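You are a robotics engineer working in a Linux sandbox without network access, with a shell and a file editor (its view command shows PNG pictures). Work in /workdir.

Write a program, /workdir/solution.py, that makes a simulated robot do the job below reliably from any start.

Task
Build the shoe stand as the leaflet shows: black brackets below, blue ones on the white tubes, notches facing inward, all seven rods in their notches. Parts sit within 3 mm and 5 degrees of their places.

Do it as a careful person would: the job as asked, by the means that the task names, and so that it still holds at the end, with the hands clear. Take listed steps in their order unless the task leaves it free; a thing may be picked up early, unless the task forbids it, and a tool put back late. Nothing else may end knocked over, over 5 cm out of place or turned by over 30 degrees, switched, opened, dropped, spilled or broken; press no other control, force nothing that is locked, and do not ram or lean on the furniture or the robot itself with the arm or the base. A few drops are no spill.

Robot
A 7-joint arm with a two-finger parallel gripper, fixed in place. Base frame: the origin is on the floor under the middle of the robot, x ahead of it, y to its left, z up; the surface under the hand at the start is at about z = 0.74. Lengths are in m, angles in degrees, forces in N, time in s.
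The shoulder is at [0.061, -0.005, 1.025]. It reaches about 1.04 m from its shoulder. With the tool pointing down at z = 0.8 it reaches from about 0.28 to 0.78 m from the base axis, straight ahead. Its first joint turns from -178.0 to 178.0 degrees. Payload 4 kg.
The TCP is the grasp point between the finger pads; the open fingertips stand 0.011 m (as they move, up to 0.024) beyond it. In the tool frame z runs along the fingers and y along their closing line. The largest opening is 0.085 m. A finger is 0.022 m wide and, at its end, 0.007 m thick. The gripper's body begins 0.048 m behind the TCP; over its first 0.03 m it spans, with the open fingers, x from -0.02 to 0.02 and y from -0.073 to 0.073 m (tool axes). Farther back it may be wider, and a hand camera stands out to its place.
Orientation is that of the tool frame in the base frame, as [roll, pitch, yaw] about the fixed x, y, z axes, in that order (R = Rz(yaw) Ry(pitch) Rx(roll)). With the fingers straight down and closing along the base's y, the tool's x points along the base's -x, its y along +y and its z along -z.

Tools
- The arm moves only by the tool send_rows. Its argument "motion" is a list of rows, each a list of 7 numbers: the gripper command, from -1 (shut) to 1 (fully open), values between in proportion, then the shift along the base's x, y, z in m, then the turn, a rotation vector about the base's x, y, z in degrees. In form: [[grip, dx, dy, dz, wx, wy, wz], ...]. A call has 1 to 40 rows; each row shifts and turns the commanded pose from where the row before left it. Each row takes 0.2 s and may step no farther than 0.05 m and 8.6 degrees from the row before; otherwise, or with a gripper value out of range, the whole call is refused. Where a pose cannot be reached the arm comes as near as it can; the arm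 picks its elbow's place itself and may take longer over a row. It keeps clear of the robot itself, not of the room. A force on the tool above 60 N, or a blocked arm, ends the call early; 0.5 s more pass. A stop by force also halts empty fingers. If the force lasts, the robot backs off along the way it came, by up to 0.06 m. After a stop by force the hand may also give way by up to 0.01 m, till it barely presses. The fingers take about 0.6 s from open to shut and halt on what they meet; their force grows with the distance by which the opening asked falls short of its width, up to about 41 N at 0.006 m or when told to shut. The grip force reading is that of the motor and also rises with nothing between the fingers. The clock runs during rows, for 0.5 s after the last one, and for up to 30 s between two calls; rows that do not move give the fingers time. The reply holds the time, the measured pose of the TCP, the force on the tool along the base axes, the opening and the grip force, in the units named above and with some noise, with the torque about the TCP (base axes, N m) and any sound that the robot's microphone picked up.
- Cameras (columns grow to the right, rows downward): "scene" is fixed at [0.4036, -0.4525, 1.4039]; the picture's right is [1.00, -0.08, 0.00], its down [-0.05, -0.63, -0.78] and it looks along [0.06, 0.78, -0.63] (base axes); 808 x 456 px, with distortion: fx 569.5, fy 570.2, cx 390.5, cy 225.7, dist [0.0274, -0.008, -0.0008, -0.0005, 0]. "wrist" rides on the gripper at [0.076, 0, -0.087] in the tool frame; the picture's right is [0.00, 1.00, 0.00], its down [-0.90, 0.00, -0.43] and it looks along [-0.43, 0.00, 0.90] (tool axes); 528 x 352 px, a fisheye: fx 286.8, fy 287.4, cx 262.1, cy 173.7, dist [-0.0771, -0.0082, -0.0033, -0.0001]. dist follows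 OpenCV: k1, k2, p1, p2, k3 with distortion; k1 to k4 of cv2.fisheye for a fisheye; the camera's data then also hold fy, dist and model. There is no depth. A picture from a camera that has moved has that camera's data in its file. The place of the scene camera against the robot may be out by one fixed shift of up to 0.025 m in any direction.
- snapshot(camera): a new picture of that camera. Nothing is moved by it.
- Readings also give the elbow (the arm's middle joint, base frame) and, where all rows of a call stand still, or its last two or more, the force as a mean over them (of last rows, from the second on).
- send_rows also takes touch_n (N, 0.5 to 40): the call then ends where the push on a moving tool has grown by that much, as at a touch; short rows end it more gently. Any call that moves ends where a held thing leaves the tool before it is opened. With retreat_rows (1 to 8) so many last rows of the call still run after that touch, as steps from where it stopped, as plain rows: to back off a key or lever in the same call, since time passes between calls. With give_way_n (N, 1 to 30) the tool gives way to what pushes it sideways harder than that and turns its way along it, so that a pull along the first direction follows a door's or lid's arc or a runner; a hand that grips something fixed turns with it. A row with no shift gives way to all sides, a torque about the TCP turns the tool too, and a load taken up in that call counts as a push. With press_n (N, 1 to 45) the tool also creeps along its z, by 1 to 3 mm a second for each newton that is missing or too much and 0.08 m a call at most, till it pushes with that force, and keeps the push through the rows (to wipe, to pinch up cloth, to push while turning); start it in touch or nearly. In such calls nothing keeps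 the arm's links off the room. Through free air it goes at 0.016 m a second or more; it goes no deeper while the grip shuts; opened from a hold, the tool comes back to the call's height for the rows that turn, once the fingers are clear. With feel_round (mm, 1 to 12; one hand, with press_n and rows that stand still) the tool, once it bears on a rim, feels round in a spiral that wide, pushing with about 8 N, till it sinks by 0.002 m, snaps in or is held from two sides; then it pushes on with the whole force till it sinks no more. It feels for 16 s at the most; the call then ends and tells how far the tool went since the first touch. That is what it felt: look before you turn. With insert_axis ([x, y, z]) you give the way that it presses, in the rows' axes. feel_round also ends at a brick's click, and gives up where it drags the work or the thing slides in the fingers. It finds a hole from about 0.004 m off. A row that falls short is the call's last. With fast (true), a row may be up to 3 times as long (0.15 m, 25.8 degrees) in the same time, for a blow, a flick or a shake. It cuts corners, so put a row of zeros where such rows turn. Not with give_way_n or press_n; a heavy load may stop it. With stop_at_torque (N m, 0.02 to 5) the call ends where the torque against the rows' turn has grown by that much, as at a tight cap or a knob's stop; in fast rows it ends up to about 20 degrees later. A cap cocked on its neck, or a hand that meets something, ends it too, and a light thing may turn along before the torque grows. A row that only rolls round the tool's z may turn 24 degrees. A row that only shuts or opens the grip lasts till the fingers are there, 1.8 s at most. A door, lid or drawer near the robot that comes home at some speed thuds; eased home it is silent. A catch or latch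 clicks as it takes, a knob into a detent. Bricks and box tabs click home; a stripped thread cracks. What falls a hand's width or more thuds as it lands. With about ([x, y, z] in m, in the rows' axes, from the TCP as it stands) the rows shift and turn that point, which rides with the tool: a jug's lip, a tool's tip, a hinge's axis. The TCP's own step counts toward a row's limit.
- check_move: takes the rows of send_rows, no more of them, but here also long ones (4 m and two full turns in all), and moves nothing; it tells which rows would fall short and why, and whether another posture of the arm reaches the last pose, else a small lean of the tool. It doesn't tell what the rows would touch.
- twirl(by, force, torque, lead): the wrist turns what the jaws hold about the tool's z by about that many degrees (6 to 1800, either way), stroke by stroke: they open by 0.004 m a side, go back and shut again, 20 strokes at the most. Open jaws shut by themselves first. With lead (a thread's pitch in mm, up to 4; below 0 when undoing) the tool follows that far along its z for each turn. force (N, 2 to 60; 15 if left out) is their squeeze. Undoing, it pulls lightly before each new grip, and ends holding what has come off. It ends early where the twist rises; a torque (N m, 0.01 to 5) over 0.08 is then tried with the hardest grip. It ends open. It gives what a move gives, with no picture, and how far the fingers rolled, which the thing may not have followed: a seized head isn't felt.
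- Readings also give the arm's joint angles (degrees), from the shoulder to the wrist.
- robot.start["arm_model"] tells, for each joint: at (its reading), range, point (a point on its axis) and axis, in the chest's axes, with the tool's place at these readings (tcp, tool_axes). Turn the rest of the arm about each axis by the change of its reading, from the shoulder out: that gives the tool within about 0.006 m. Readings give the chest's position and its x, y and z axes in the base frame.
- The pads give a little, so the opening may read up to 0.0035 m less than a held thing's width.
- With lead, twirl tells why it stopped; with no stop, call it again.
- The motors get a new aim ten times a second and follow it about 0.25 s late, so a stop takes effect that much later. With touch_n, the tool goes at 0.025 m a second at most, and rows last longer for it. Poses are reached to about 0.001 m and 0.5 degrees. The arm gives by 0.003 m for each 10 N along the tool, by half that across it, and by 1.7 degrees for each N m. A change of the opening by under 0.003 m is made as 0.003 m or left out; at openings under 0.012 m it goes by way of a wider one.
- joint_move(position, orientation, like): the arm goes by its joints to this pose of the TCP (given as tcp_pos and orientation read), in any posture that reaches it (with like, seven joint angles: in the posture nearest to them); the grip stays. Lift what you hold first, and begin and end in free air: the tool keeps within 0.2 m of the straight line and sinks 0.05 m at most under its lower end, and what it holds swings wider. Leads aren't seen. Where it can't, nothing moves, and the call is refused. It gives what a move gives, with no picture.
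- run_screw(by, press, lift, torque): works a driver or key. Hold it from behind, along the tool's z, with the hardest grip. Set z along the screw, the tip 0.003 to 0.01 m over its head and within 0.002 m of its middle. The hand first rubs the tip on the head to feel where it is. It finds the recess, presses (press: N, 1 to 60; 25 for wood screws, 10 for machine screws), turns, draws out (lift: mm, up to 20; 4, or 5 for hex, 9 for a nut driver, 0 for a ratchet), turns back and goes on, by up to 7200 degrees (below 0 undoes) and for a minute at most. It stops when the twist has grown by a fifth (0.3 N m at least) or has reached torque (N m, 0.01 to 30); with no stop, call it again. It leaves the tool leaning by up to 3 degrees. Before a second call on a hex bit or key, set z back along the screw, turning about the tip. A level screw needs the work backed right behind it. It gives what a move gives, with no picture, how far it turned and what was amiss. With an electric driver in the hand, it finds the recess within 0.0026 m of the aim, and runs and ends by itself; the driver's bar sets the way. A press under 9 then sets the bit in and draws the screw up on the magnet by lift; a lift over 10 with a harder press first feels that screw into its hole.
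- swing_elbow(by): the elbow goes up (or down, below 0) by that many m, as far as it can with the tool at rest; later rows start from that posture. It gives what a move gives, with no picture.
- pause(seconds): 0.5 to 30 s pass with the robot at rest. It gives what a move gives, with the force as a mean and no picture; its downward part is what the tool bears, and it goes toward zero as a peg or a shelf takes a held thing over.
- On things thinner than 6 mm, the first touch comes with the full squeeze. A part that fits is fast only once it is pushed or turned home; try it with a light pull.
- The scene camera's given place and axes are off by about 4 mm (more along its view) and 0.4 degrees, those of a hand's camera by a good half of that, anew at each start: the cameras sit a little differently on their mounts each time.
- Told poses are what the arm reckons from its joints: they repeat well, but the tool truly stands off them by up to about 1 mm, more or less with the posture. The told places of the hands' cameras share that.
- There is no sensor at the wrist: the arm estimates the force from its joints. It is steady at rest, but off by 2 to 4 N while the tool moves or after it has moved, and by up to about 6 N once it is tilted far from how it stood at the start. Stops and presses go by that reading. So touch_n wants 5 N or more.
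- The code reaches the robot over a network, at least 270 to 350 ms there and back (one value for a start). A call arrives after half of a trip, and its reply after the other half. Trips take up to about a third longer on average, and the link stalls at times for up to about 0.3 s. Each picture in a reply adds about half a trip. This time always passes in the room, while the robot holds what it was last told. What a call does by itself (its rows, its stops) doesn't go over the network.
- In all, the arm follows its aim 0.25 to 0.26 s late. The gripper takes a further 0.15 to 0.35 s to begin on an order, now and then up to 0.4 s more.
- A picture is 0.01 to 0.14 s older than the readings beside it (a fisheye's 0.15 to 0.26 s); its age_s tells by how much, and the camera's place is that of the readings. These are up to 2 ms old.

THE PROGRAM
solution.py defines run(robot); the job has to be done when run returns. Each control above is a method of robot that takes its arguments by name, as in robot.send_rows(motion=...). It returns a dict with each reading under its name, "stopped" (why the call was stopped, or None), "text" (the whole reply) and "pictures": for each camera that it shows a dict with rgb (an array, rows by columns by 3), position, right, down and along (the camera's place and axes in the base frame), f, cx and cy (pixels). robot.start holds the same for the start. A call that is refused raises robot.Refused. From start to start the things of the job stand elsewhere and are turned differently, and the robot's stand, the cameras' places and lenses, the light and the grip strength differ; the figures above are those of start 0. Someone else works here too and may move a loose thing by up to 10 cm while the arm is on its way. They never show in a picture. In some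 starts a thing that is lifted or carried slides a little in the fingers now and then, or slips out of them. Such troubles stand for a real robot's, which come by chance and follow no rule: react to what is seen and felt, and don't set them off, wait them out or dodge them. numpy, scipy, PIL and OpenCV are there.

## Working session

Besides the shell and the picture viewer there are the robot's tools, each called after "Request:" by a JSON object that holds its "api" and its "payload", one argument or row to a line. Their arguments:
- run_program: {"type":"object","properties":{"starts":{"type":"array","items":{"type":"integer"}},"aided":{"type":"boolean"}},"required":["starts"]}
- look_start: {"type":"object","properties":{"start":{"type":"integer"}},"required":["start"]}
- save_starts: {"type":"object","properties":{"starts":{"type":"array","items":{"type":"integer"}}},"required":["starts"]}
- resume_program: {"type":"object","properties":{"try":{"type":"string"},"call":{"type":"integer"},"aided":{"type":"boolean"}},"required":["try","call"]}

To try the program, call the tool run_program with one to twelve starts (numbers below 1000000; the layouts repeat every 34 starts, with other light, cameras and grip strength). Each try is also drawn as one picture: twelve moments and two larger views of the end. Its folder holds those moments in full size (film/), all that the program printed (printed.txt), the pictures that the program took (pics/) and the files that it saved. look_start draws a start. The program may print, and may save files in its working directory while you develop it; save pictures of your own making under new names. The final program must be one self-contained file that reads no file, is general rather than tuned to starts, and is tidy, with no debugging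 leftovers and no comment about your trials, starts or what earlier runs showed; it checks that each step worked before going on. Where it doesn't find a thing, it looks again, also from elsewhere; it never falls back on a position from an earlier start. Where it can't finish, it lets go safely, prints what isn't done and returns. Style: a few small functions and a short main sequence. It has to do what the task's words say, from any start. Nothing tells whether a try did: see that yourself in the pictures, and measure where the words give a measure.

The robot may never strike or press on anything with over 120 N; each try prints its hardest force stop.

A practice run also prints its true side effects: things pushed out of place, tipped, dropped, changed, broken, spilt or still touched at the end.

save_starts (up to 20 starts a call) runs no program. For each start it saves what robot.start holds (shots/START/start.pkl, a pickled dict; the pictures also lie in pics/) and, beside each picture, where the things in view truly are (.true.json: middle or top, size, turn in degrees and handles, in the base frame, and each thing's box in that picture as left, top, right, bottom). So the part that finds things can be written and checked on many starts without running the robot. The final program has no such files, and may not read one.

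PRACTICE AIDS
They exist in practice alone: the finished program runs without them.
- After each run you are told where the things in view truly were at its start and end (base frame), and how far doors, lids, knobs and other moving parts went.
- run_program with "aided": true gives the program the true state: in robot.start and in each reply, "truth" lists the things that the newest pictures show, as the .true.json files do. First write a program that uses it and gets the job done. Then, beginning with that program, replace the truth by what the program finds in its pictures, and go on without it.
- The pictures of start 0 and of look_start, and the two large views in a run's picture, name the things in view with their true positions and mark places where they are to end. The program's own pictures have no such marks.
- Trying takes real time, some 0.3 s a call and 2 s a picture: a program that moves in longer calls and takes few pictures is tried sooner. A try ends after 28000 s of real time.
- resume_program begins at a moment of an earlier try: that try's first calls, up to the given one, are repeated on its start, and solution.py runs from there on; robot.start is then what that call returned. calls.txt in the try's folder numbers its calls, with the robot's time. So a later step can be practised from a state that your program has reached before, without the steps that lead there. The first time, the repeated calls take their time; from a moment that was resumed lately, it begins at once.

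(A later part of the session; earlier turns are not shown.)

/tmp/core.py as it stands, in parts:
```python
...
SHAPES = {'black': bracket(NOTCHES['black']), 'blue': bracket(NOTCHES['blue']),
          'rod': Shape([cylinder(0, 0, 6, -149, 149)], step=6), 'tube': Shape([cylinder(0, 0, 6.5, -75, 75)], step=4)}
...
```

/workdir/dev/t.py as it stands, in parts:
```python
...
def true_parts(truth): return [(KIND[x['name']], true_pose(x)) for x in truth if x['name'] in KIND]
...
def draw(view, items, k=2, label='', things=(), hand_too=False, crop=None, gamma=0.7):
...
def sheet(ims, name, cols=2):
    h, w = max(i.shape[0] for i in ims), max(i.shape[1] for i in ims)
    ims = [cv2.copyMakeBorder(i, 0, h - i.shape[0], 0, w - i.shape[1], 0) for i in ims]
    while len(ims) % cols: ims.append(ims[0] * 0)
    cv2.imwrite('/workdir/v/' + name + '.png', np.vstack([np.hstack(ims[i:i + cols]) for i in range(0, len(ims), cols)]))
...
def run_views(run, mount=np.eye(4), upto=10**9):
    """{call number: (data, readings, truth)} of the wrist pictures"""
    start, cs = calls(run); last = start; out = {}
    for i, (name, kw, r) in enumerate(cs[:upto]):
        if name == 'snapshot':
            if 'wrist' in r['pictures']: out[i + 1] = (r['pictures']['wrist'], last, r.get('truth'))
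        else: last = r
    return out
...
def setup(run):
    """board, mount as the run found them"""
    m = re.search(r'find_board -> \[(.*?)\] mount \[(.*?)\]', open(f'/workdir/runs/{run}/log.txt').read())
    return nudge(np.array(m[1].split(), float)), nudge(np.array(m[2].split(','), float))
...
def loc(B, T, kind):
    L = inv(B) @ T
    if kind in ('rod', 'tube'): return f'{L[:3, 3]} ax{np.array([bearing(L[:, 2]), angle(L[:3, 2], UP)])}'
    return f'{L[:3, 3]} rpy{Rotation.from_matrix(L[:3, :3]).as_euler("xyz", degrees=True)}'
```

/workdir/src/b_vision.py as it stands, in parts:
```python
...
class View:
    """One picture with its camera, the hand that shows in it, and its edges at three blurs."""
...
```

```bash
cd /workdir && cat dev/tail.py dev/build.sh; cat dev/t.py
```

```text
# ======================= dev harness (not part of the final program) =======================
import pickle as _pk, time as _time, traceback as _tb
_out = open('log.txt', 'w')
_st = {'board': np.eye(4), 'calls': [], 'arm': None, 'bench': None}
np.set_printoptions(precision=1, suppress=True, linewidth=200)
def _log(*a): print(f"[{len(_st['calls'])} t{_st.get('t', 0):.0f} c{_time.process_time():.0f}]", *a, file=_out, flush=True)
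def _six(T): return np.r_[T[:3, 3], Rotation.from_matrix(T[:3, :3]).as_rotvec(degrees=True)]
def _loc(T, kind=None):
    L = inv(_st['board']) @ T
    if kind in ('rod', 'tube'): return f'{L[:3, 3]} ax{np.array([bearing(L[:, 2]), angle(L[:3, 2], UP)])}'
    return f'{L[:3, 3]} rpy{Rotation.from_matrix(L[:3, :3]).as_euler("xyz", degrees=True)}'
class _Proxy:
    def __init__(s, robot): s._r = robot; s.start = robot.start; s.Refused = robot.Refused
    def __getattr__(s, name):
        def call(**kw):
            r = getattr(s._r, name)(**kw)
            _st['calls'].append((name, kw, r)); _st['t'] = r.get('time_s', _st.get('t', 0))
            if r.get('truth') is not None: _st['truth'] = r['truth']
            if name in ('joint_move', 'swing_elbow'): _log(name, r['joint angles'])
            if name == 'send_rows' and (r['stopped'] or len(kw) > 1 or 'reach' in r['text']):
                extra = [l for l in r['text'].split('\n') if l.split(':')[0] not in ('time_s', 'tcp_pos', 'orientation', 'ft_force', 'wrist_torque', 'width', 'grasp_force', 'joint angles', 'elbow', 'chest position', 'chest axes', "joints allow a turn about the tool's z of")]
                _log('   rows', len(kw['motion']), [k for k in kw if k != 'motion'], (inv(_st['board']) @ tool_pose(r))[:3, 3], 'F', r['ft_force'], 'w', r['width'], ' '.join(extra)[:230].replace('the force on the tool changed by as much as was asked', 'touch'))
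            return r
        return call
_fit = fit
def fit(shape, T, views, spread, things=(), axes=None):
    res = F, q, sup = _fit(shape, T, views, spread, things, axes)
    kind = next((k for k, s in SHAPES.items() if s is shape), 'board')
    A = T if axes is None else axes
    _log('      fit', kind, len(views), 'v', _loc(F, kind), 'moved', _six(inv(A) @ F @ inv(T) @ A), f'q {q:.2f} s {sup:.0f}', 'HAND' if axes is not None else '')
    return res
def _trace(name, before=None, after=None):
    f = globals()[name]
    def g(*a, **k):
        _log(name, before(*a, **k) if before else '')
        try: r = f(*a, **k)
        except Mishap as e:
            _log('MISHAP in', name, e); raise
        if after: _log(name, '->', after(r, *a, **k))
        return r
    globals()[name] = g
def _board(r, arm):
    _st['board'] = r; return f'{_six(r)} mount {_six(arm.mount).round(2).tolist()}'
def _stock(r, arm, bench):
    _st['bench'] = bench; return f'{len(bench.parts)} parts, undone {len(bench.undone())}' + ''.join(f'\n     {p.kind} {_loc(p.pose, p.kind)}' for k in KIT for p in bench.loose(k))
_trace('find_board', None, _board)
_trace('survey', None, _stock)
_trace('pick', lambda arm, bench, part, grip: f'{part.kind} {_loc(part.pose, part.kind)} cost {grip.cost:.1f} tool {_loc(part.pose @ grip.tool)}')
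_trace('place', lambda arm, bench, part, held, grip, goal: f'{part.kind} {_loc(goal, part.kind)} w {arm.width:.1f} tool {_loc(goal @ inv(held))}')
_run = run
def run(robot):
    try: _run(_Proxy(robot))
    except Exception:
        _log(_tb.format_exc()); print(_tb.format_exc()[-150:])
    _log('END'); _pk.dump((robot.start, _st['calls']), open('calls.pkl', 'wb'))
#!/bin/bash
cd /workdir
if [ "$1" = final ]; then cat src/?_*.py > solution.py; else cat src/?_*.py dev/tail.py $1 > solution.py; fi
python -c "import ast;ast.parse(open('solution.py').read())" && wc -l solution.py
"""dev helpers: load the sources as one module, truth conversion, overlays"""
import glob, pickle, json, sys, time
import numpy as np, cv2
src = ''.join(open(f).read() for f in sorted(glob.glob('/workdir/src/?_*.py')))
open('/tmp/core.py', 'w').write(src)
sys.path.insert(0, '/tmp')
import core
from core import *
np.set_printoptions(precision=1, suppress=True, linewidth=170)
KIND = {'lower bracket': 'black', 'upper bracket': 'blue', 'shelf rod': 'rod', 'upright tube': 'tube'}
def true_pose(x):
    c = np.array(x['centre']) * 1000
    if x['name'] == 'shelf rod': return pose(*c, x['yaw'], 90)
    return pose(*c, x['yaw'])
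def true_parts(truth): return [(KIND[x['name']], true_pose(x)) for x in truth if x['name'] in KIND]
def true_board(truth):
    tubes = np.array([x['centre'] for x in truth if x['name'] == 'upright tube']) * 1000
    rods = np.array([x['centre'] for x in truth if x['name'] == 'shelf rod']) * 1000
    yaw = [x['yaw'] for x in truth if x['name'] == 'upright tube'][0]
    B = pose(yaw=yaw)[:3, :3]
    o = ((tubes.mean(0) - B @ [312, 125, 0]) * 4 + (rods.mean(0) - B @ [-316, 0, 0]) * 7) / 11
    return pose(o[0], o[1], 740, yaw)
def shot(n):
    s = pickle.load(open(f'/workdir/shots/{n}/start.pkl', 'rb'))
    return s, json.load(open(f'/workdir/shots/{n}/pics/000_scene.true.json'))['things']
def load(name): return pickle.load(open(f'/workdir/runs/{name}/log.pkl', 'rb'))
def six(T): return np.r_[T[:3, 3], Rotation.from_matrix(T[:3, :3]).as_rotvec(degrees=True)]
def draw(view, items, k=2, label='', things=(), hand_too=False, crop=None, gamma=0.7):
    im = (255 * (view.data['rgb'][:, :, ::-1] / 255.) ** gamma).astype(np.uint8)
    im = cv2.resize(im, None, fx=k, fy=k, interpolation=cv2.INTER_CUBIC)
    cols = [(0, 0, 255), (0, 255, 255), (255, 0, 255), (0, 255, 0)]
    for i, it in enumerate(list(items) + ([view.hand] if hand_too else [])):
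        shape, T = it[:2]
        P, _ = shape.outline((inv(T) @ view.pose)[:3, 3]); P = apply(T, P)
        if it is not view.hand: P = P[view.shows(P, things)]
        for u in (view.pixels(P) + 0.5) * k - 0.5:
            cv2.circle(im, (int(u[0] * 16), int(u[1] * 16)), 16 if it is not view.hand else 30, it[2] if len(it) > 2 else cols[0 if it is not view.hand else 1], -1, cv2.LINE_AA, 4)
    if crop: im = im[int(crop[1] * k):int(crop[3] * k), int(crop[0] * k):int(crop[2] * k)].copy()
    cv2.putText(im, label, (5, 20), 0, 0.7, (0, 0, 255), 2)
    return im
def sheet(ims, name, cols=2):
    h, w = max(i.shape[0] for i in ims), max(i.shape[1] for i in ims)
    ims = [cv2.copyMakeBorder(i, 0, h - i.shape[0], 0, w - i.shape[1], 0) for i in ims]
    while len(ims) % cols: ims.append(ims[0] * 0)
    cv2.imwrite('/workdir/v/' + name + '.png', np.vstack([np.hstack(ims[i:i + cols]) for i in range(0, len(ims), cols)]))
def campose(d):
    T = np.eye(4); T[:3] = np.c_[d['right'], d['down'], d['along'], np.multiply(d['position'], 1000)]; return T
def old_view(run, name, mount=np.eye(4), w=None, L={}):
    if run not in L: L[run] = dict(load(run))
    s = shot(int(run.split('start')[1]))[0]
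    d = L[run][name]['pictures']['wrist']
    T = campose(d) @ inv(inv(tool_pose(s)) @ campose(s['pictures']['wrist']))
    if w is None:
        w = {'l': 34, 'u': 34, 'r': 24, 't': 30}.get(name[0], 85) if '_' in name else 85
        if name.endswith(('shut', 'above')): w = {'l': 21, 'u': 21, 'r': 12, 't': 13}[name[0]]
    v = View(d, {'width': w / 1000, 'tcp_pos': T[:3, 3] / 1000, 'orientation': Rotation.from_matrix(T[:3, :3]).as_euler('xyz', degrees=True)}, mount)
    v.truth = L[run][name]['truth']
    return v
def calls(run): return pickle.load(open(f'/workdir/runs/{run}/calls.pkl', 'rb'))
def run_views(run, mount=np.eye(4), upto=10**9):
    """{call number: (data, readings, truth)} of the wrist pictures"""
    start, cs = calls(run); last = start; out = {}
    for i, (name, kw, r) in enumerate(cs[:upto]):
        if name == 'snapshot':
            if 'wrist' in r['pictures']: out[i + 1] = (r['pictures']['wrist'], last, r.get('truth'))
        else: last = r
    return out
import re
def setup(run):
    """board, mount as the run found them"""
    m = re.search(r'find_board -> \[(.*?)\] mount \[(.*?)\]', open(f'/workdir/runs/{run}/log.txt').read())
    return nudge(np.array(m[1].split(), float)), nudge(np.array(m[2].split(','), float))
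def views_of(run, lo, hi):
    B, M = setup(run); return B, [View(d, r, M) for i, (d, r, _) in run_views(run).items() if lo <= i <= hi]
def loc(B, T, kind):
    L = inv(B) @ T
    if kind in ('rod', 'tube'): return f'{L[:3, 3]} ax{np.array([bearing(L[:, 2]), angle(L[:3, 2], UP)])}'
    return f'{L[:3, 3]} rpy{Rotation.from_matrix(L[:3, :3]).as_euler("xyz", degrees=True)}'
```

```bash
cd /workdir && ls runs/010_start1 | head -20; wc -l runs/010_start1/log.txt; head -120 runs/010_start1/log.txt | cut -c1-220
```

```text
calls.pkl
calls.txt
film
film.png
log.txt
pics
printed.txt
solution.py
292 runs/010_start1/log.txt
[0 t0 c0] find_board 
[1 t0 c1]       fit board 1 v [443.9  27.8 750.6] rpy[  0.    0.2 -89.5] moved [-7.8 -4.1 10.6  0.   0.2  0.5] q 0.38 s 242 
[3 t7 c2]       fit board 1 v [440.6  24.5 742.7] rpy[  0.   0. -90.] moved [-4.5  0.6  2.7  0.   0.  -0. ] q 0.43 s 173 
[9 t24 c2] swing_elbow [-30.5, 24.1, -24.8, 101.0, -13.6, 60.4, 104.4]
[10 t24 c4] find_board -> [440.3  24.3 740.6   0.    0.  -90. ] mount [-0.03, -1.72, 2.34, -0.18, 0.02, -0.03]
[10 t24 c4] survey 
[24 t46 c5]       fit rod 6 v [-222.5    0.1   21. ] ax[-90.1  89.9] moved [-1.   2.5 -0.1 -0.1  0.1  0. ] q 0.48 s 181 
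[24 t46 c5]       fit rod 6 v [-254.4   -0.2   21.2] ax[-90.1  89.9] moved [-0.8  2.4  0.2 -0.1  0.1 -0. ] q 0.48 s 169 
[24 t46 c5]       fit rod 6 v [-286.7   -0.1   20.8] ax[-90.1  90. ] moved [-1.2  2.7  0.1 -0.1 -0.  -0. ] q 0.49 s 153 
[24 t46 c5]       fit rod 6 v [-318.9   -0.3   20.9] ax[-90.  90.] moved [-1.1  2.9  0.3 -0.   0.  -0. ] q 0.51 s 156 
[24 t46 c5]       fit rod 6 v [-351.    -0.2   21.3] ax[-90.1  90. ] moved [-0.7  3.   0.2 -0.1 -0.  -0. ] q 0.49 s 143 
[24 t46 c6]       fit rod 6 v [-382.9    0.1   21.5] ax[-90.1  89.8] moved [-0.5  2.9 -0.1 -0.1  0.2 -0. ] q 0.48 s 125 
[24 t46 c6]       fit rod 6 v [-415.1    0.3   22.6] ax[-90.   89.6] moved [ 0.6  3.1 -0.3  0.   0.4 -0. ] q 0.40 s 94 
[24 t46 c6]       fit tube 6 v [227.7 125.   79.9] ax[63.8  0.2] moved [-0.3  0.  -1.1 -0.2  0.1  0. ] q 0.39 s 80 
[24 t46 c6]       fit tube 6 v [283.6 125.3  79.9] ax[5.9 0.1] moved [-0.4  0.3 -1.1 -0.   0.1  0. ] q 0.39 s 73 
[24 t46 c6]       fit tube 6 v [339.6 125.3  79.2] ax[-15.4   0.2] moved [-0.4  0.3 -1.8  0.   0.2 -0. ] q 0.39 s 62 
[24 t46 c6]       fit tube 6 v [396.  124.9  80.1] ax[-169.1    0.3] moved [-0.  -0.1 -0.9  0.1 -0.3 -0. ] q 0.38 s 45 
[24 t46 c7]       fit black 4 v [272.8 -44.9  38.8] rpy[  -8.5  -88.6 -171.6] moved [ -3.2  -0.2 -12.8   0.4   1.4   0.2] q 0.22 s 150 
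[24 t46 c8]       fit black 4 v [289.2 -45.   36.8] rpy[  3.3 -86.   -2.8] moved [-5.3  0.3 -3.5  1.   4.  -0.2] q 0.21 s 151 
[24 t46 c8]       fit black 4 v [283.9 -45.1  33.1] rpy[ -0.   -0.2 179.9] moved [ 1.7 -0.1 -9.  -0.  -0.3  0.4] q 0.31 s 294 
[24 t46 c9]       fit black 4 v [284.  -45.   40.5] rpy[179.7   0.1 179.8] moved [ 1.6  0.2  1.6 -0.3 -0.  -0.3] q 0.25 s 164 
[24 t46 c9]       fit black 4 v [287.2 -43.   42.2] rpy[  31.8   88.8 -148.1] moved [-0.2 -2.2 -1.6 -0.7 -1.   0.6] q 0.18 s 76 
[24 t46 c10]       fit black 4 v [276.4 -46.1  32. ] rpy[-47.3  88.1 -46.7] moved [10.1 -1.  -9.2 -1.1 -1.2 -1.4] q 0.18 s 85 
[24 t46 c10]       fit black 4 v [283.9 -44.9  40.2] rpy[-179.7    0.2   -0.2] moved [-1.7 -0.3  1.8  0.3 -0.2 -0.3] q 0.27 s 178 
[24 t46 c11]       fit black 4 v [283.8 -45.   32.5] rpy[ 0.1 -1.  -0. ] moved [-1.8  0.2 -9.6  0.2 -0.9  0.5] q 0.26 s 221 
[24 t46 c12]       fit black 4 v [224.7 -45.2  39.7] rpy[-171.4  -84.6   -7.9] moved [-10.3  -0.5   0.4   0.7  -5.4   0.8] q 0.24 s 176 
[24 t46 c12]       fit black 4 v [229.2 -45.9  21.4] rpy[ -0.2 -82.1  -0. ] moved [-28.6  -0.3  -4.9  -0.2   8.    0. ] q 0.20 s 126 
[24 t46 c13]       fit black 4 v [228.2 -45.1  34.3] rpy[  0.4  -0.2 179.6] moved [ -3.9  -0.6 -15.7   0.4  -0.3  -0.4] q 0.26 s 215 
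[24 t46 c14]       fit black 4 v [227.9 -45.1  40.1] rpy[-179.3    0.1  179.6] moved [-3.7  0.6  9.9  0.7 -0.   0.4] q 0.27 s 185 
[24 t46 c14]       fit black 4 v [232.7 -45.8  39.3] rpy[ -9.   84.9 171.4] moved [10.7  0.1 -8.4 -0.4 -5.1 -0.8] q 0.24 s 166 
[24 t46 c15]       fit black 4 v [225.2 -43.4  39.3] rpy[-178.4   85.8 -178.3] moved [10.7  2.2  0.9 -0.1  4.2 -0.1] q 0.27 s 178 
[24 t46 c15]       fit black 4 v [227.8 -45.   39.6] rpy[179.1   0.7  -0.4] moved [ 3.6 -0.7 10.5 -0.9 -0.8  0.3] q 0.29 s 199 
[24 t46 c16]       fit black 4 v [228.  -45.1  32.4] rpy[-0.1 -0.9 -0.4] moved [  3.8   0.5 -17.6  -0.1  -0.8  -0.4] q 0.33 s 327 
[24 t46 c17]       fit blue 4 v [336.2 -45.   38.9] rpy[178.6 -84.3   1.3] moved [ 2.1  0.3 -2.4  0.2 -5.8 -0.2] q 0.25 s 193 
[24 t46 c18]       fit blue 4 v [346.6 -45.2  35.4] rpy[-163.9  -87.6  163.5] moved [-1.4 -0.4 -8.1 -0.1 -2.2  0.7] q 0.20 s 139 
[24 t46 c18]       fit blue 4 v [340.6 -44.8  33.6] rpy[  -0.4    2.  -180. ] moved [-2.1  0.  -3.2 -0.4  2.   0.3] q 0.31 s 321 
[24 t46 c19]       fit blue 4 v [340.3 -44.7  41. ] rpy[ 179.5    4.  -180. ] moved [-1.7  0.1 -4.2 -0.5 -4.  -0.3] q 0.34 s 296 
[24 t46 c20]       fit blue 4 v [346.  -43.8  40.7] rpy[174.3  86.7  -5.8] moved [-3.9 -1.  -7.4 -0.2  3.2  0.3] q 0.26 s 198 
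[24 t46 c20]       fit blue 4 v [337.  -42.9  38.9] rpy[-153.8   87.3 -154.1] moved [-2.1  1.9 -1.6  0.1  2.5 -1.2] q 0.26 s 171 
[24 t46 c21]       fit blue 4 v [340.2 -44.8  40.7] rpy[-179.5   -3.8   -0. ] moved [ 1.6 -0.  -3.9  0.5  3.7 -0.3] q 0.40 s 339 
[24 t46 c21]       fit blue 4 v [340.4 -45.   32.9] rpy[ 0.1 -2.5  0. ] moved [ 1.8 -0.2 -3.9  0.1 -2.4  0.3] q 0.38 s 439 
[24 t46 c22]       fit blue 4 v [447.8 -64.6  36.1] rpy[  7.4 -85.3 -14.8] moved [-1.7 -0.7 -5.7  0.9  4.7 -0.6] q 0.24 s 211 
[24 t46 c23]       fit blue 4 v [440.4 -64.1  19.5] rpy[  1.4 -83.6 171.2] moved [-18.3   1.3  -1.8   0.8   6.3  -0.1] q 0.23 s 169 
[24 t46 c24]       fit blue 4 v [442.7 -64.2  32.9] rpy[-0.4 -3.4 -8. ] moved [ 0.6 -1.1 -4.9 -0.4 -3.3  0.2] q 0.31 s 313 
[24 t46 c24]       fit blue 4 v [442.9 -63.6  39.6] rpy[179.4  -2.1  -8. ] moved [ 0.6  0.5 -1.8 -0.6  2.  -0.2] q 0.39 s 308 
[24 t46 c24]       fit blue 4 v [438.2 -63.4  36.9] rpy[ 2.  77.2 -5.6] moved [  0.9  -0.9  -4.1  -0.6 -12.7   0.5] q 0.30 s 226 
[24 t46 c25]       fit blue 4 v [448.4 -63.   21.2] rpy[-168.9   82.2    4.1] moved [16.6 -0.9 -6.  -1.2  7.6 -1.6] q 0.21 s 129 
[24 t46 c26]       fit blue 4 v [442.7 -63.4  40. ] rpy[-179.2    2.3  171.9] moved [-0.4 -0.3 -2.2  0.8 -2.2 -0.1] q 0.26 s 189 
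[24 t46 c26]       fit blue 4 v [443.2 -64.2  32.7] rpy[  0.2   1.5 172.1] moved [-1.   1.  -5.1  0.2  1.5  0.4] q 0.39 s 466 
[24 t46 c26] survey -> 15 parts, undone 15
     black [283.9 -45.1  33.1] rpy[ -0.   -0.2 179.9]
     black [228.  -45.1  32.4] rpy[-0.1 -0.9 -0.4]
     blue [340.4 -45.   32.9] rpy[ 0.1 -2.5  0. ]
     blue [443.2 -64.2  32.7] rpy[  0.2   1.5 172.1]
     rod [-222.5    0.1   21. ] ax[-90.1  89.9]
     rod [-254.4   -0.2   21.2] ax[-90.1  89.9]
     rod [-286.7   -0.1   20.8] ax[-90.1  90. ]
     rod [-318.9   -0.3   20.9] ax[-90.  90.]
     rod [-351.    -0.2   21.3] ax[-90.1  90. ]
     rod [-382.9    0.1   21.5] ax[-90.1  89.8]
     rod [-415.1    0.3   22.6] ax[-90.   89.6]
     tube [227.7 125.   79.9] ax[63.8  0.2]
     tube [283.6 125.3  79.9] ax[5.9 0.1]
     tube [339.6 125.3  79.2] ax[-15.4   0.2]
     tube [396.  124.9  80.1] ax[-169.1    0.3]
[24 t46 c26] pick black [228.  -45.1  32.4] rpy[-0.1 -0.9 -0.4] cost 0.7 tool [227.8 -45.1  44.4] rpy[179.1  -9.9  89.8]
[29 t74 c27]       fit black 2 v [227.3 -44.8  33.5] rpy[ 0.6 -0.3 -0.1] moved [-0.7  0.3  1.1  0.8  0.5  0.3] q 0.43 s 200 
[29 t74 c27]       fit black 2 v [230.  -45.2  33.4] rpy[ -0.3  -0.  179.9] moved [-2.   0.   0.9 -0.4 -0.9  0.3] q 0.31 s 125 
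[29 t74 c27]       fit black 1 v [227.4 -45.1  33.6] rpy[ 0.7 -0.3 -0.1] moved [ 0.  -0.3  0.1  0.   0.   0. ] q 0.47 s 111 
[29 t74 c27]       fit black 1 v [227.3 -45.1  33.6] rpy[ -0.7   0.3 179.9] moved [ 0.1  0.3  0.1 -0.  -0.1  0. ] q 0.30 s 60 
[31 t80 c27]    rows 13 ['touch_n'] [227.2 -45.   45.3] F [-0.9, 0.5, -0.1] w 0.0327 
[33 t83 c27] place black [-145.   35.   38.] rpy[0. 0. 0.] w 20.9 tool [-145.2   35.3   49.7] rpy[179.8  -9.9  90.1]
[36 t87 c27]       fit black 1 v [-144.4   35.1   80.6] rpy[-1.1 -0.  -0.2] moved [ 0.1  0.9 -0.2  0.1 -1.1  0.1] q 0.54 s 84 HAND
[36 t87 c27]       fit black 1 v [-144.4   35.1   80.6] rpy[-1.2  0.1 -0.2] moved [ 0.1  0.9 -0.2  0.2 -1.2  0.1] q 0.54 s 84 HAND
[38 t92 c27]    rows 12 ['touch_n'] [-145.9   35.2   49.2] F [-0.4, 0.6, -0.8] w 0.0209 stopped in row 12: touch; the commanded pose now lies on the row's line, as far along as the tool got
[43 t96 c28]       fit black 2 v [-146.    35.1   37.7] rpy[0.4 0.  0.2] moved [-1.   0.1 -0.3  0.4  0.   0.2] q 0.43 s 204 
[43 t96 c28]       fit black 2 v [-143.2   35.1   38. ] rpy[  -0.1   -0.1 -180. ] moved [-1.8 -0.1  0.  -0.1 -0.1  0. ] q 0.31 s 127 
[43 t96 c28] pick black [283.9 -45.1  33.1] rpy[ -0.   -0.2 179.9] cost 0.7 tool [284.  -45.1  45.1] rpy[-179.8  -10.    89.8]
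[46 t104 c28] swing_elbow [109.5, -22.9, 147.6, 112.1, 8.4, 40.9, 34.8]
[49 t106 c28]       fit black 2 v [283.8 -45.   33.8] rpy[  -0.7   -0.3 -180. ] moved [ 0.1 -0.   0.7 -0.7 -0.1  0.2] q 0.46 s 221 
[49 t106 c29]       fit black 2 v [281.1 -45.1  33.9] rpy[ 0.5  0.6 -0.1] moved [-2.9 -0.1  0.8  0.4  0.3  0.1] q 0.30 s 121 
[49 t106 c29]       fit black 1 v [283.8 -45.2  33.8] rpy[  -0.7   -0.3 -180. ] moved [-0.   0.1  0.   0.  -0.   0. ] q 0.50 s 123 
[49 t106 c29]       fit black 1 v [283.8 -45.2  33.8] rpy[0.7 0.3 0. ] moved [ 0.1 -0.2  0.1  0.  -0.  -0. ] q 0.33 s 68 
[51 t112 c29]    rows 13 ['touch_n'] [283.9 -44.5  45. ] F [1.0, 0.7, 0.3] w 0.0331 
[53 t115 c29] place black [145.  35.  38.] rpy[  0.   0. 180.] w 20.9 tool [145.   35.7  49.5] rpy[-179.9  -10.2   90.1]
[56 t118 c29]       fit black 1 v [146.1  34.9  80.4] rpy[  0.9   0.  179.9] moved [ 0.4  0.2 -0.2 -0.1 -0.7 -0. ] q 0.47 s 71 HAND
[56 t118 c29]       fit black 1 v [146.2  34.8  80.6] rpy[  1.4   0.3 179.9] moved [ 0.4  0.3 -0.5 -0.3 -1.2 -0.1] q 0.48 s 73 HAND
[58 t122 c29]    rows 12 ['touch_n'] [145.2  35.5  49.4] F [-0.6, 1.2, -0.4] w 0.0209 stopped in row 12: touch; the commanded pose now lies on the row's line, as far along as the tool got
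[63 t127 c30]       fit black 2 v [145.4  35.3  37.7] rpy[  -0.4    0.1 -180. ] moved [-0.4 -0.3 -0.3 -0.4  0.1  0. ] q 0.47 s 230 
[63 t127 c30]       fit black 2 v [142.5  35.4  38.1] rpy[ 0.2 -0.3  0. ] moved [-2.5  0.4  0.1  0.2 -0.3  0. ] q 0.34 s 144 
[63 t127 c30] pick rod [-222.5    0.1   21. ] ax[-90.1  89.9] cost 1.0 tool [-222.5    0.1   34. ] rpy[180.    0.1  89.9]
[68 t134 c30]       fit rod 2 v [-223.7   -1.8   20.7] ax[-89.9  90.3] moved [-0.2  1.3  1.9  0.2 -0.4  0. ] q 0.53 s 73 
[68 t134 c31]       fit rod 1 v [-223.7   -1.9   20.7] ax[-89.9  90.4] moved [-0.1 -0.   0.1  0.  -0.   0. ] q 0.53 s 36 
[70 t139 c31]    rows 13 ['touch_n'] [-222.5   -2.3   33.3] F [-0.7, -2.3, 0.3] w 0.0239 
[72 t142 c31] place rod [ 0. 87. 46.] ax[-0. 90.] w 11.8 tool [ 0.6 88.7 58.7] rpy[179.8  -0.  179.9]
[76 t148 c31]       fit rod 1 v [ 0.2 85.7 88.9] ax[ 0.3 90.5] moved [-0.3 -1.3  0.1  0.1  0.7  0. ] q 0.53 s 23 HAND
[76 t148 c31]       fit rod 1 v [-3.  85.5 87.7] ax[ 0.2 91.4] moved [ 2.7 -1.5  1.3  0.1  1.6  0.1] q 0.59 s 28 HAND
[78 t152 c31]    rows 12 ['touch_n'] [-0.  88.2 57.4] F [-1.2, -0.7, 0.5] w 0.0118 stopped in row 12: touch; the commanded pose now lies on the row's line, as far along as the tool got
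[83 t158 c31]       fit rod 2 v [-0.6 88.1 45.5] ax[ 0.  90.3] moved [-0.5 -1.1 -0.6  0.  -0.3  0. ] q 0.58 s 91 
[83 t158 c31] pick rod [-254.4   -0.2   21.2] ax[-90.1  89.9] cost 1.0 tool [-254.4   -0.2   34.2] rpy[180.    0.1  89.9]
[86 t164 c31] swing_elbow [175.2, -49.0, 110.7, 96.0, 48.2, 70.3, -76.0]
[89 t166 c31]       fit rod 2 v [-257.1    2.    21.5] ax[-89.8  90.1] moved [ 0.4  2.7 -2.2  0.3 -0.2 -0. ] q 0.51 s 69 
[89 t166 c31]       fit rod 1 v [-257.1    2.    21.5] ax[-89.8  90.1] moved [ 0. -0. -0.  0. -0. -0.] q 0.52 s 35 
[91 t170 c31]    rows 13 ['touch_n'] [-256.7    1.5   42.1] F [-0.3, 0.1, -1.2] w 0.0243 stopped in row 13: touch; the commanded pose now lies on the row's line, as far along as the tool got
[91 t170 c31] MISHAP in pick the fingers met something
[93 t174 c31] survey 
[97 t181 c31] swing_elbow [170.4, -18.8, 107.4, 107.8, 38.9, 53.5, -55.6]
[102 t190 c31] swing_elbow [62.5, -10.7, 49.1, 122.0, 17.9, 44.6, -22.9]
[105 t196 c31] swing_elbow [20.5, -24.1, 40.1, 129.2, 17.5, 48.3, -3.2]
[110 t201 c32]       fit rod 6 v [-1. 87. 45.] ax[ 0.1 90. ] moved [-0.5  1.1 -0.4  0.1  0.3  0. ] q 0.30 s 126 
[110 t201 c32]       fit rod 6 v [-255.8   -0.6   20.7] ax[-90.   89.9] moved [-0.8 -1.2  2.6 -0.2  0.2  0. ] q 0.49 s 171 
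[110 t201 c32]       fit rod 6 v [-287.8   -0.3   20.5] ax[-90.1  90. ] moved [-0.3  1.1  0.2  0.   0.1  0. ] q 0.49 s 153 
[110 t201 c32]       fit rod 6 v [-319.    -0.6   20.7] ax[-90.1  90. ] moved [-0.2  0.1  0.3 -0.1 -0.  -0. ] q 0.51 s 155 
[110 t201 c32]       fit rod 6 v [-351.1   -0.4   21. ] ax[-90.1  90. ] moved [-0.3  0.1  0.2  0.   0.  -0. ] q 0.48 s 139 
[110 t201 c33]       fit rod 6 v [-383.2   -0.3   20.6] ax[-90.   89.8] moved [-0.9  0.3  0.3  0.1  0.  -0. ] q 0.50 s 127 
[110 t201 c33]       fit rod 6 v [-415.2    0.2   22. ] ax[-89.9  89.3] moved [-0.7  0.1  0.1  0.1  0.3  0. ] q 0.41 s 97 
[110 t201 c33]       fit tube 6 v [228.  124.8  78.9] ax[109.3   0.3] moved [ 0.3 -0.3 -0.9 -0.1 -0.2  0. ] q 0.39 s 77 
[110 t201 c33]       fit tube 6 v [284.  125.3  78.9] ax[27.7  0.1] moved [ 0.4  0.  -1.  -0.  -0.1  0. ] q 0.39 s 72 
[110 t201 c33]       fit tube 6 v [340.2 125.3  78.5] ax[85.   0.2] moved [ 0.6 -0.  -0.7 -0.2 -0.2 -0. ] q 0.41 s 66 
[110 t201 c33]       fit tube 6 v [396.5 125.1  79.5] ax[-175.8    0.4] moved [ 0.5  0.1 -0.6 -0.  -0.1  0. ] q 0.38 s 44 
```

```bash
cd /workdir/dev && cat > t9.py <<'EOF'
from t import *
run='010_start1'
B,M=setup(run)
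rv=run_views(run)
print([k for k in rv if 60<k<95])
for k in (87,89):
    d,r,truth=rv[k]
    print([loc(B,T,kind) for kind,T in true_parts(truth) if kind=='rod'])
ims=[]
for k in (87,89,66,68):
    d,r,truth=rv[k]; v=View(d,r,M)
    items=[(SHAPES[kind],T,(0,255,0)) for kind,T in true_parts(truth) if kind=='rod']
    ims.append(draw(v,[],2,str(k),crop=(130,0,400,300)))
    ims.append(draw(v,items,2,str(k),crop=(130,0,400,300)))
sheet(ims,'a',4)
EOF
python t9.py
```

```text
[61, 63, 66, 68, 76, 81, 83, 87, 89]
['[-1.7 87.7 45.4] ax[180.  90.]', '[-253.7   -0.3   21.4] ax[90. 90.]', '[-284.7   -0.3   21.4] ax[90. 90.]', '[-316.7   -0.3   21.4] ax[90. 90.]', '[-348.7   -0.3   21.4] ax[90. 90.]', '[-380.7   -0.3   21.4] ax[90. 90.]', '[-412.7   -0.3   21.4] ax[90. 90.]']
['[-1.7 87.7 45.4] ax[180.  90.]', '[-253.7   -0.3   21.4] ax[90. 90.]', '[-284.7   -0.3   21.4] ax[90. 90.]', '[-316.7   -0.3   21.4] ax[90. 90.]', '[-348.7   -0.3   21.4] ax[90. 90.]', '[-380.7   -0.3   21.4] ax[90. 90.]', '[-412.7   -0.3   21.4] ax[90. 90.]']
```

View /workdir/v/a.png

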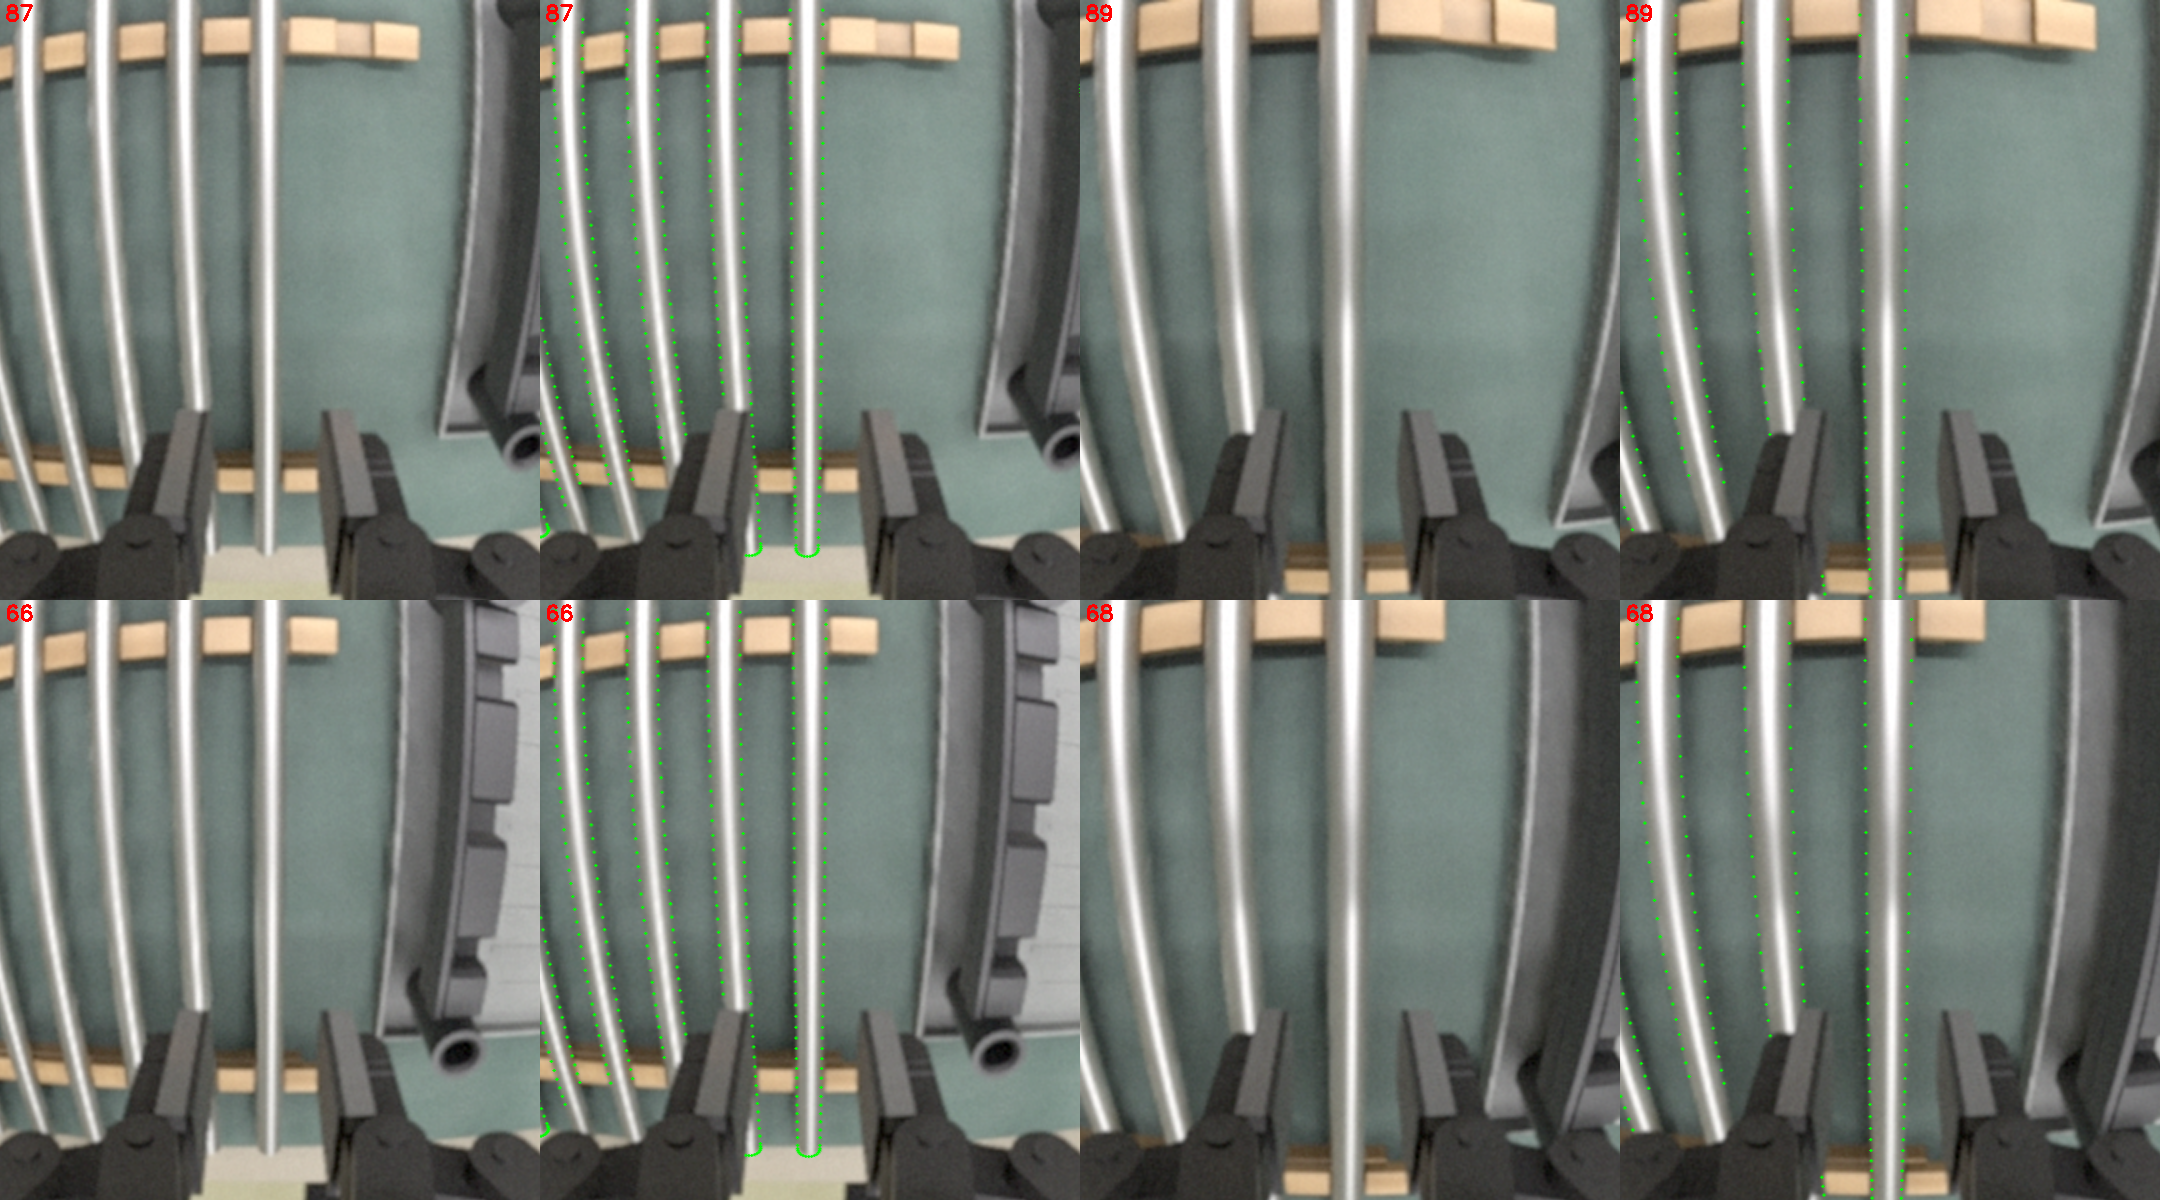

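```bash
cd /workdir && grep -v "      fit" runs/010_start12/log.txt | grep -v "^     [a-z]" | cut -c1-210 | head -70
```

```text
[0 t0 c0] find_board 
[10 t22 c4] find_board -> [293.1 399.5 740.5   0.    0.  -44.9] mount [0.77, -0.25, 0.06, 0.11, -0.15, -0.11]
[10 t22 c4] survey 
[24 t43 c26] survey -> 15 parts, undone 15
[24 t43 c26] pick black [210.9 -58.3  31.8] rpy[0.2 0.9 5.8] cost 0.7 tool [211.1 -58.4  43.8] rpy[-179.1  -10.2   95.7]
[31 t77 c27]    rows 13 ['touch_n'] [210.6 -59.9  44.4] F [0.4, -2.0, 1.2] w 0.0329 
[33 t80 c27]    rows 4 [] [211.1 -60.   98.8] F [-1.7, -1.1, -0.2] w 0.0 stopped in row 4: the held thing left the tool; the commanded pose is now the measured one
[33 t80 c27] MISHAP in pick stopped in row 4: the held thing left the tool; the commanded pose is now the measured one
[35 t84 c27] survey 
[49 t104 c35] survey -> 15 parts, undone 15
[49 t104 c35] pick black [210.7 -56.8  32.1] rpy[0.2 0.4 5.8] cost 0.7 tool [210.7 -56.9  44.1] rpy[-179.6  -10.2   95.7]
[56 t125 c36]    rows 13 ['touch_n'] [210.3 -57.1  45. ] F [-0.5, -1.2, 2.5] w 0.0329 
[58 t128 c36] place black [-145.   35.   38.] rpy[-0.  0. -0.] w 21.1 tool [-145.6   35.2   49.5] rpy[-179.9  -10.5   90.2]
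[63 t136 c37]    rows 12 ['touch_n'] [-144.2   35.8   49. ] F [-1.3, -1.8, 3.1] w 0.0208 stopped in row 12: touch; the commanded pose now lies on the row's line, as far along as the tool got
[68 t141 c37] pick black [284.3 -45.3  33.4] rpy[  0.    0.1 179.9] cost 0.7 tool [284.3 -45.3  45.4] rpy[179.9 -10.   89.9]
[75 t154 c38]    rows 13 ['touch_n'] [284.2 -45.6  46.3] F [-0.5, -1.4, 1.8] w 0.0331 
[77 t156 c38]    rows 4 [] [284.1 -45.4 101.7] F [-0.5, -1.0, -0.6] w 0.0 stopped in row 4: the held thing left the tool; the commanded pose is now the measured one
[77 t156 c38] MISHAP in pick stopped in row 4: the held thing left the tool; the commanded pose is now the measured one
[79 t159 c38] survey 
[93 t178 c45] survey -> 15 parts, undone 14
[93 t178 c45] pick black [282.4 -44.2  33.8] rpy[  -0.3    0.1 -179.6] cost 0.7 tool [282.4 -44.3  45.8] rpy[179.9 -10.3  90.4]
[100 t197 c46]    rows 13 ['touch_n'] [282.5 -45.3  44.7] F [0.8, -1.2, 1.8] w 0.0329 
[102 t200 c46] place black [145.  35.  38.] rpy[  0.   0. 180.] w 20.8 tool [144.7  34.9  49.5] rpy[-180.   -10.2   89.9]
[107 t208 c46]    rows 12 ['touch_n'] [144.6  35.1  49.3] F [-0.3, -1.1, 1.8] w 0.0208 stopped in row 12: touch; the commanded pose now lies on the row's line, as far along as the tool got
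[112 t213 c47] pick rod [-222.4    0.4   21.2] ax[-89.9  90.2] cost 1.0 tool [-222.4    0.4   34.2] rpy[180.   -0.2  90.1]
[119 t226 c47]    rows 13 ['touch_n'] [-221.5    2.    33.4] F [1.6, -2.5, 2.3] w 0.0236 
[121 t229 c47] place rod [-0. 87. 46.] ax[-0. 90.] w 11.5 tool [-0.1 89.2 57.3] rpy[ 179.5   -0.  -180. ]
[127 t239 c47]    rows 12 ['touch_n'] [-0.3 88.8 57.4] F [0.4, -1.6, 1.2] w 0.0115 stopped in row 12: touch; the commanded pose now lies on the row's line, as far along as the tool got
[132 t244 c47] pick rod [-254.2    0.3   21.2] ax[-90.   90.2] cost 1.0 tool [-254.2    0.3   34.2] rpy[180.   -0.2  90. ]
[139 t255 c48]    rows 13 ['touch_n'] [-256.8   -0.7   43.6] F [0.0, -1.6, 1.6] w 0.0236 stopped in row 13: touch; the commanded pose now lies on the row's line, as far along as the tool got
[139 t255 c48] MISHAP in pick the fingers met something
[141 t258 c48] survey 
[144 t266 c48]    rows 6 [] [-272.7  -24.   279.5] F [-0.7, -0.9, 0.4] w 0.0852 stops so far: 1 stopped in row 5: the arm was blocked (arm near the robot's body); the commanded pose is now the measured one
[156 t281 c56] survey -> 15 parts, undone 12
[156 t281 c56] pick rod [-255.5    0.1   21.5] ax[-90.   90.2] cost 1.0 tool [-255.5    0.    34.5] rpy[180.   -0.2  90. ]
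[163 t303 c56]    rows 13 ['touch_n'] [-255.9    2.2   42.1] F [1.5, -2.4, -0.1] w 0.0236 stops so far: 1 stopped in row 13: touch; the commanded pose now lies on the row's line, as far along as the tool got
[163 t303 c56] MISHAP in pick the fingers met something
[165 t307 c56] survey 
[179 t325 c64] survey -> 15 parts, undone 12
[179 t325 c64] survey 
[192 t352 c71] survey -> 15 parts, undone 12
[192 t352 c71] END
```

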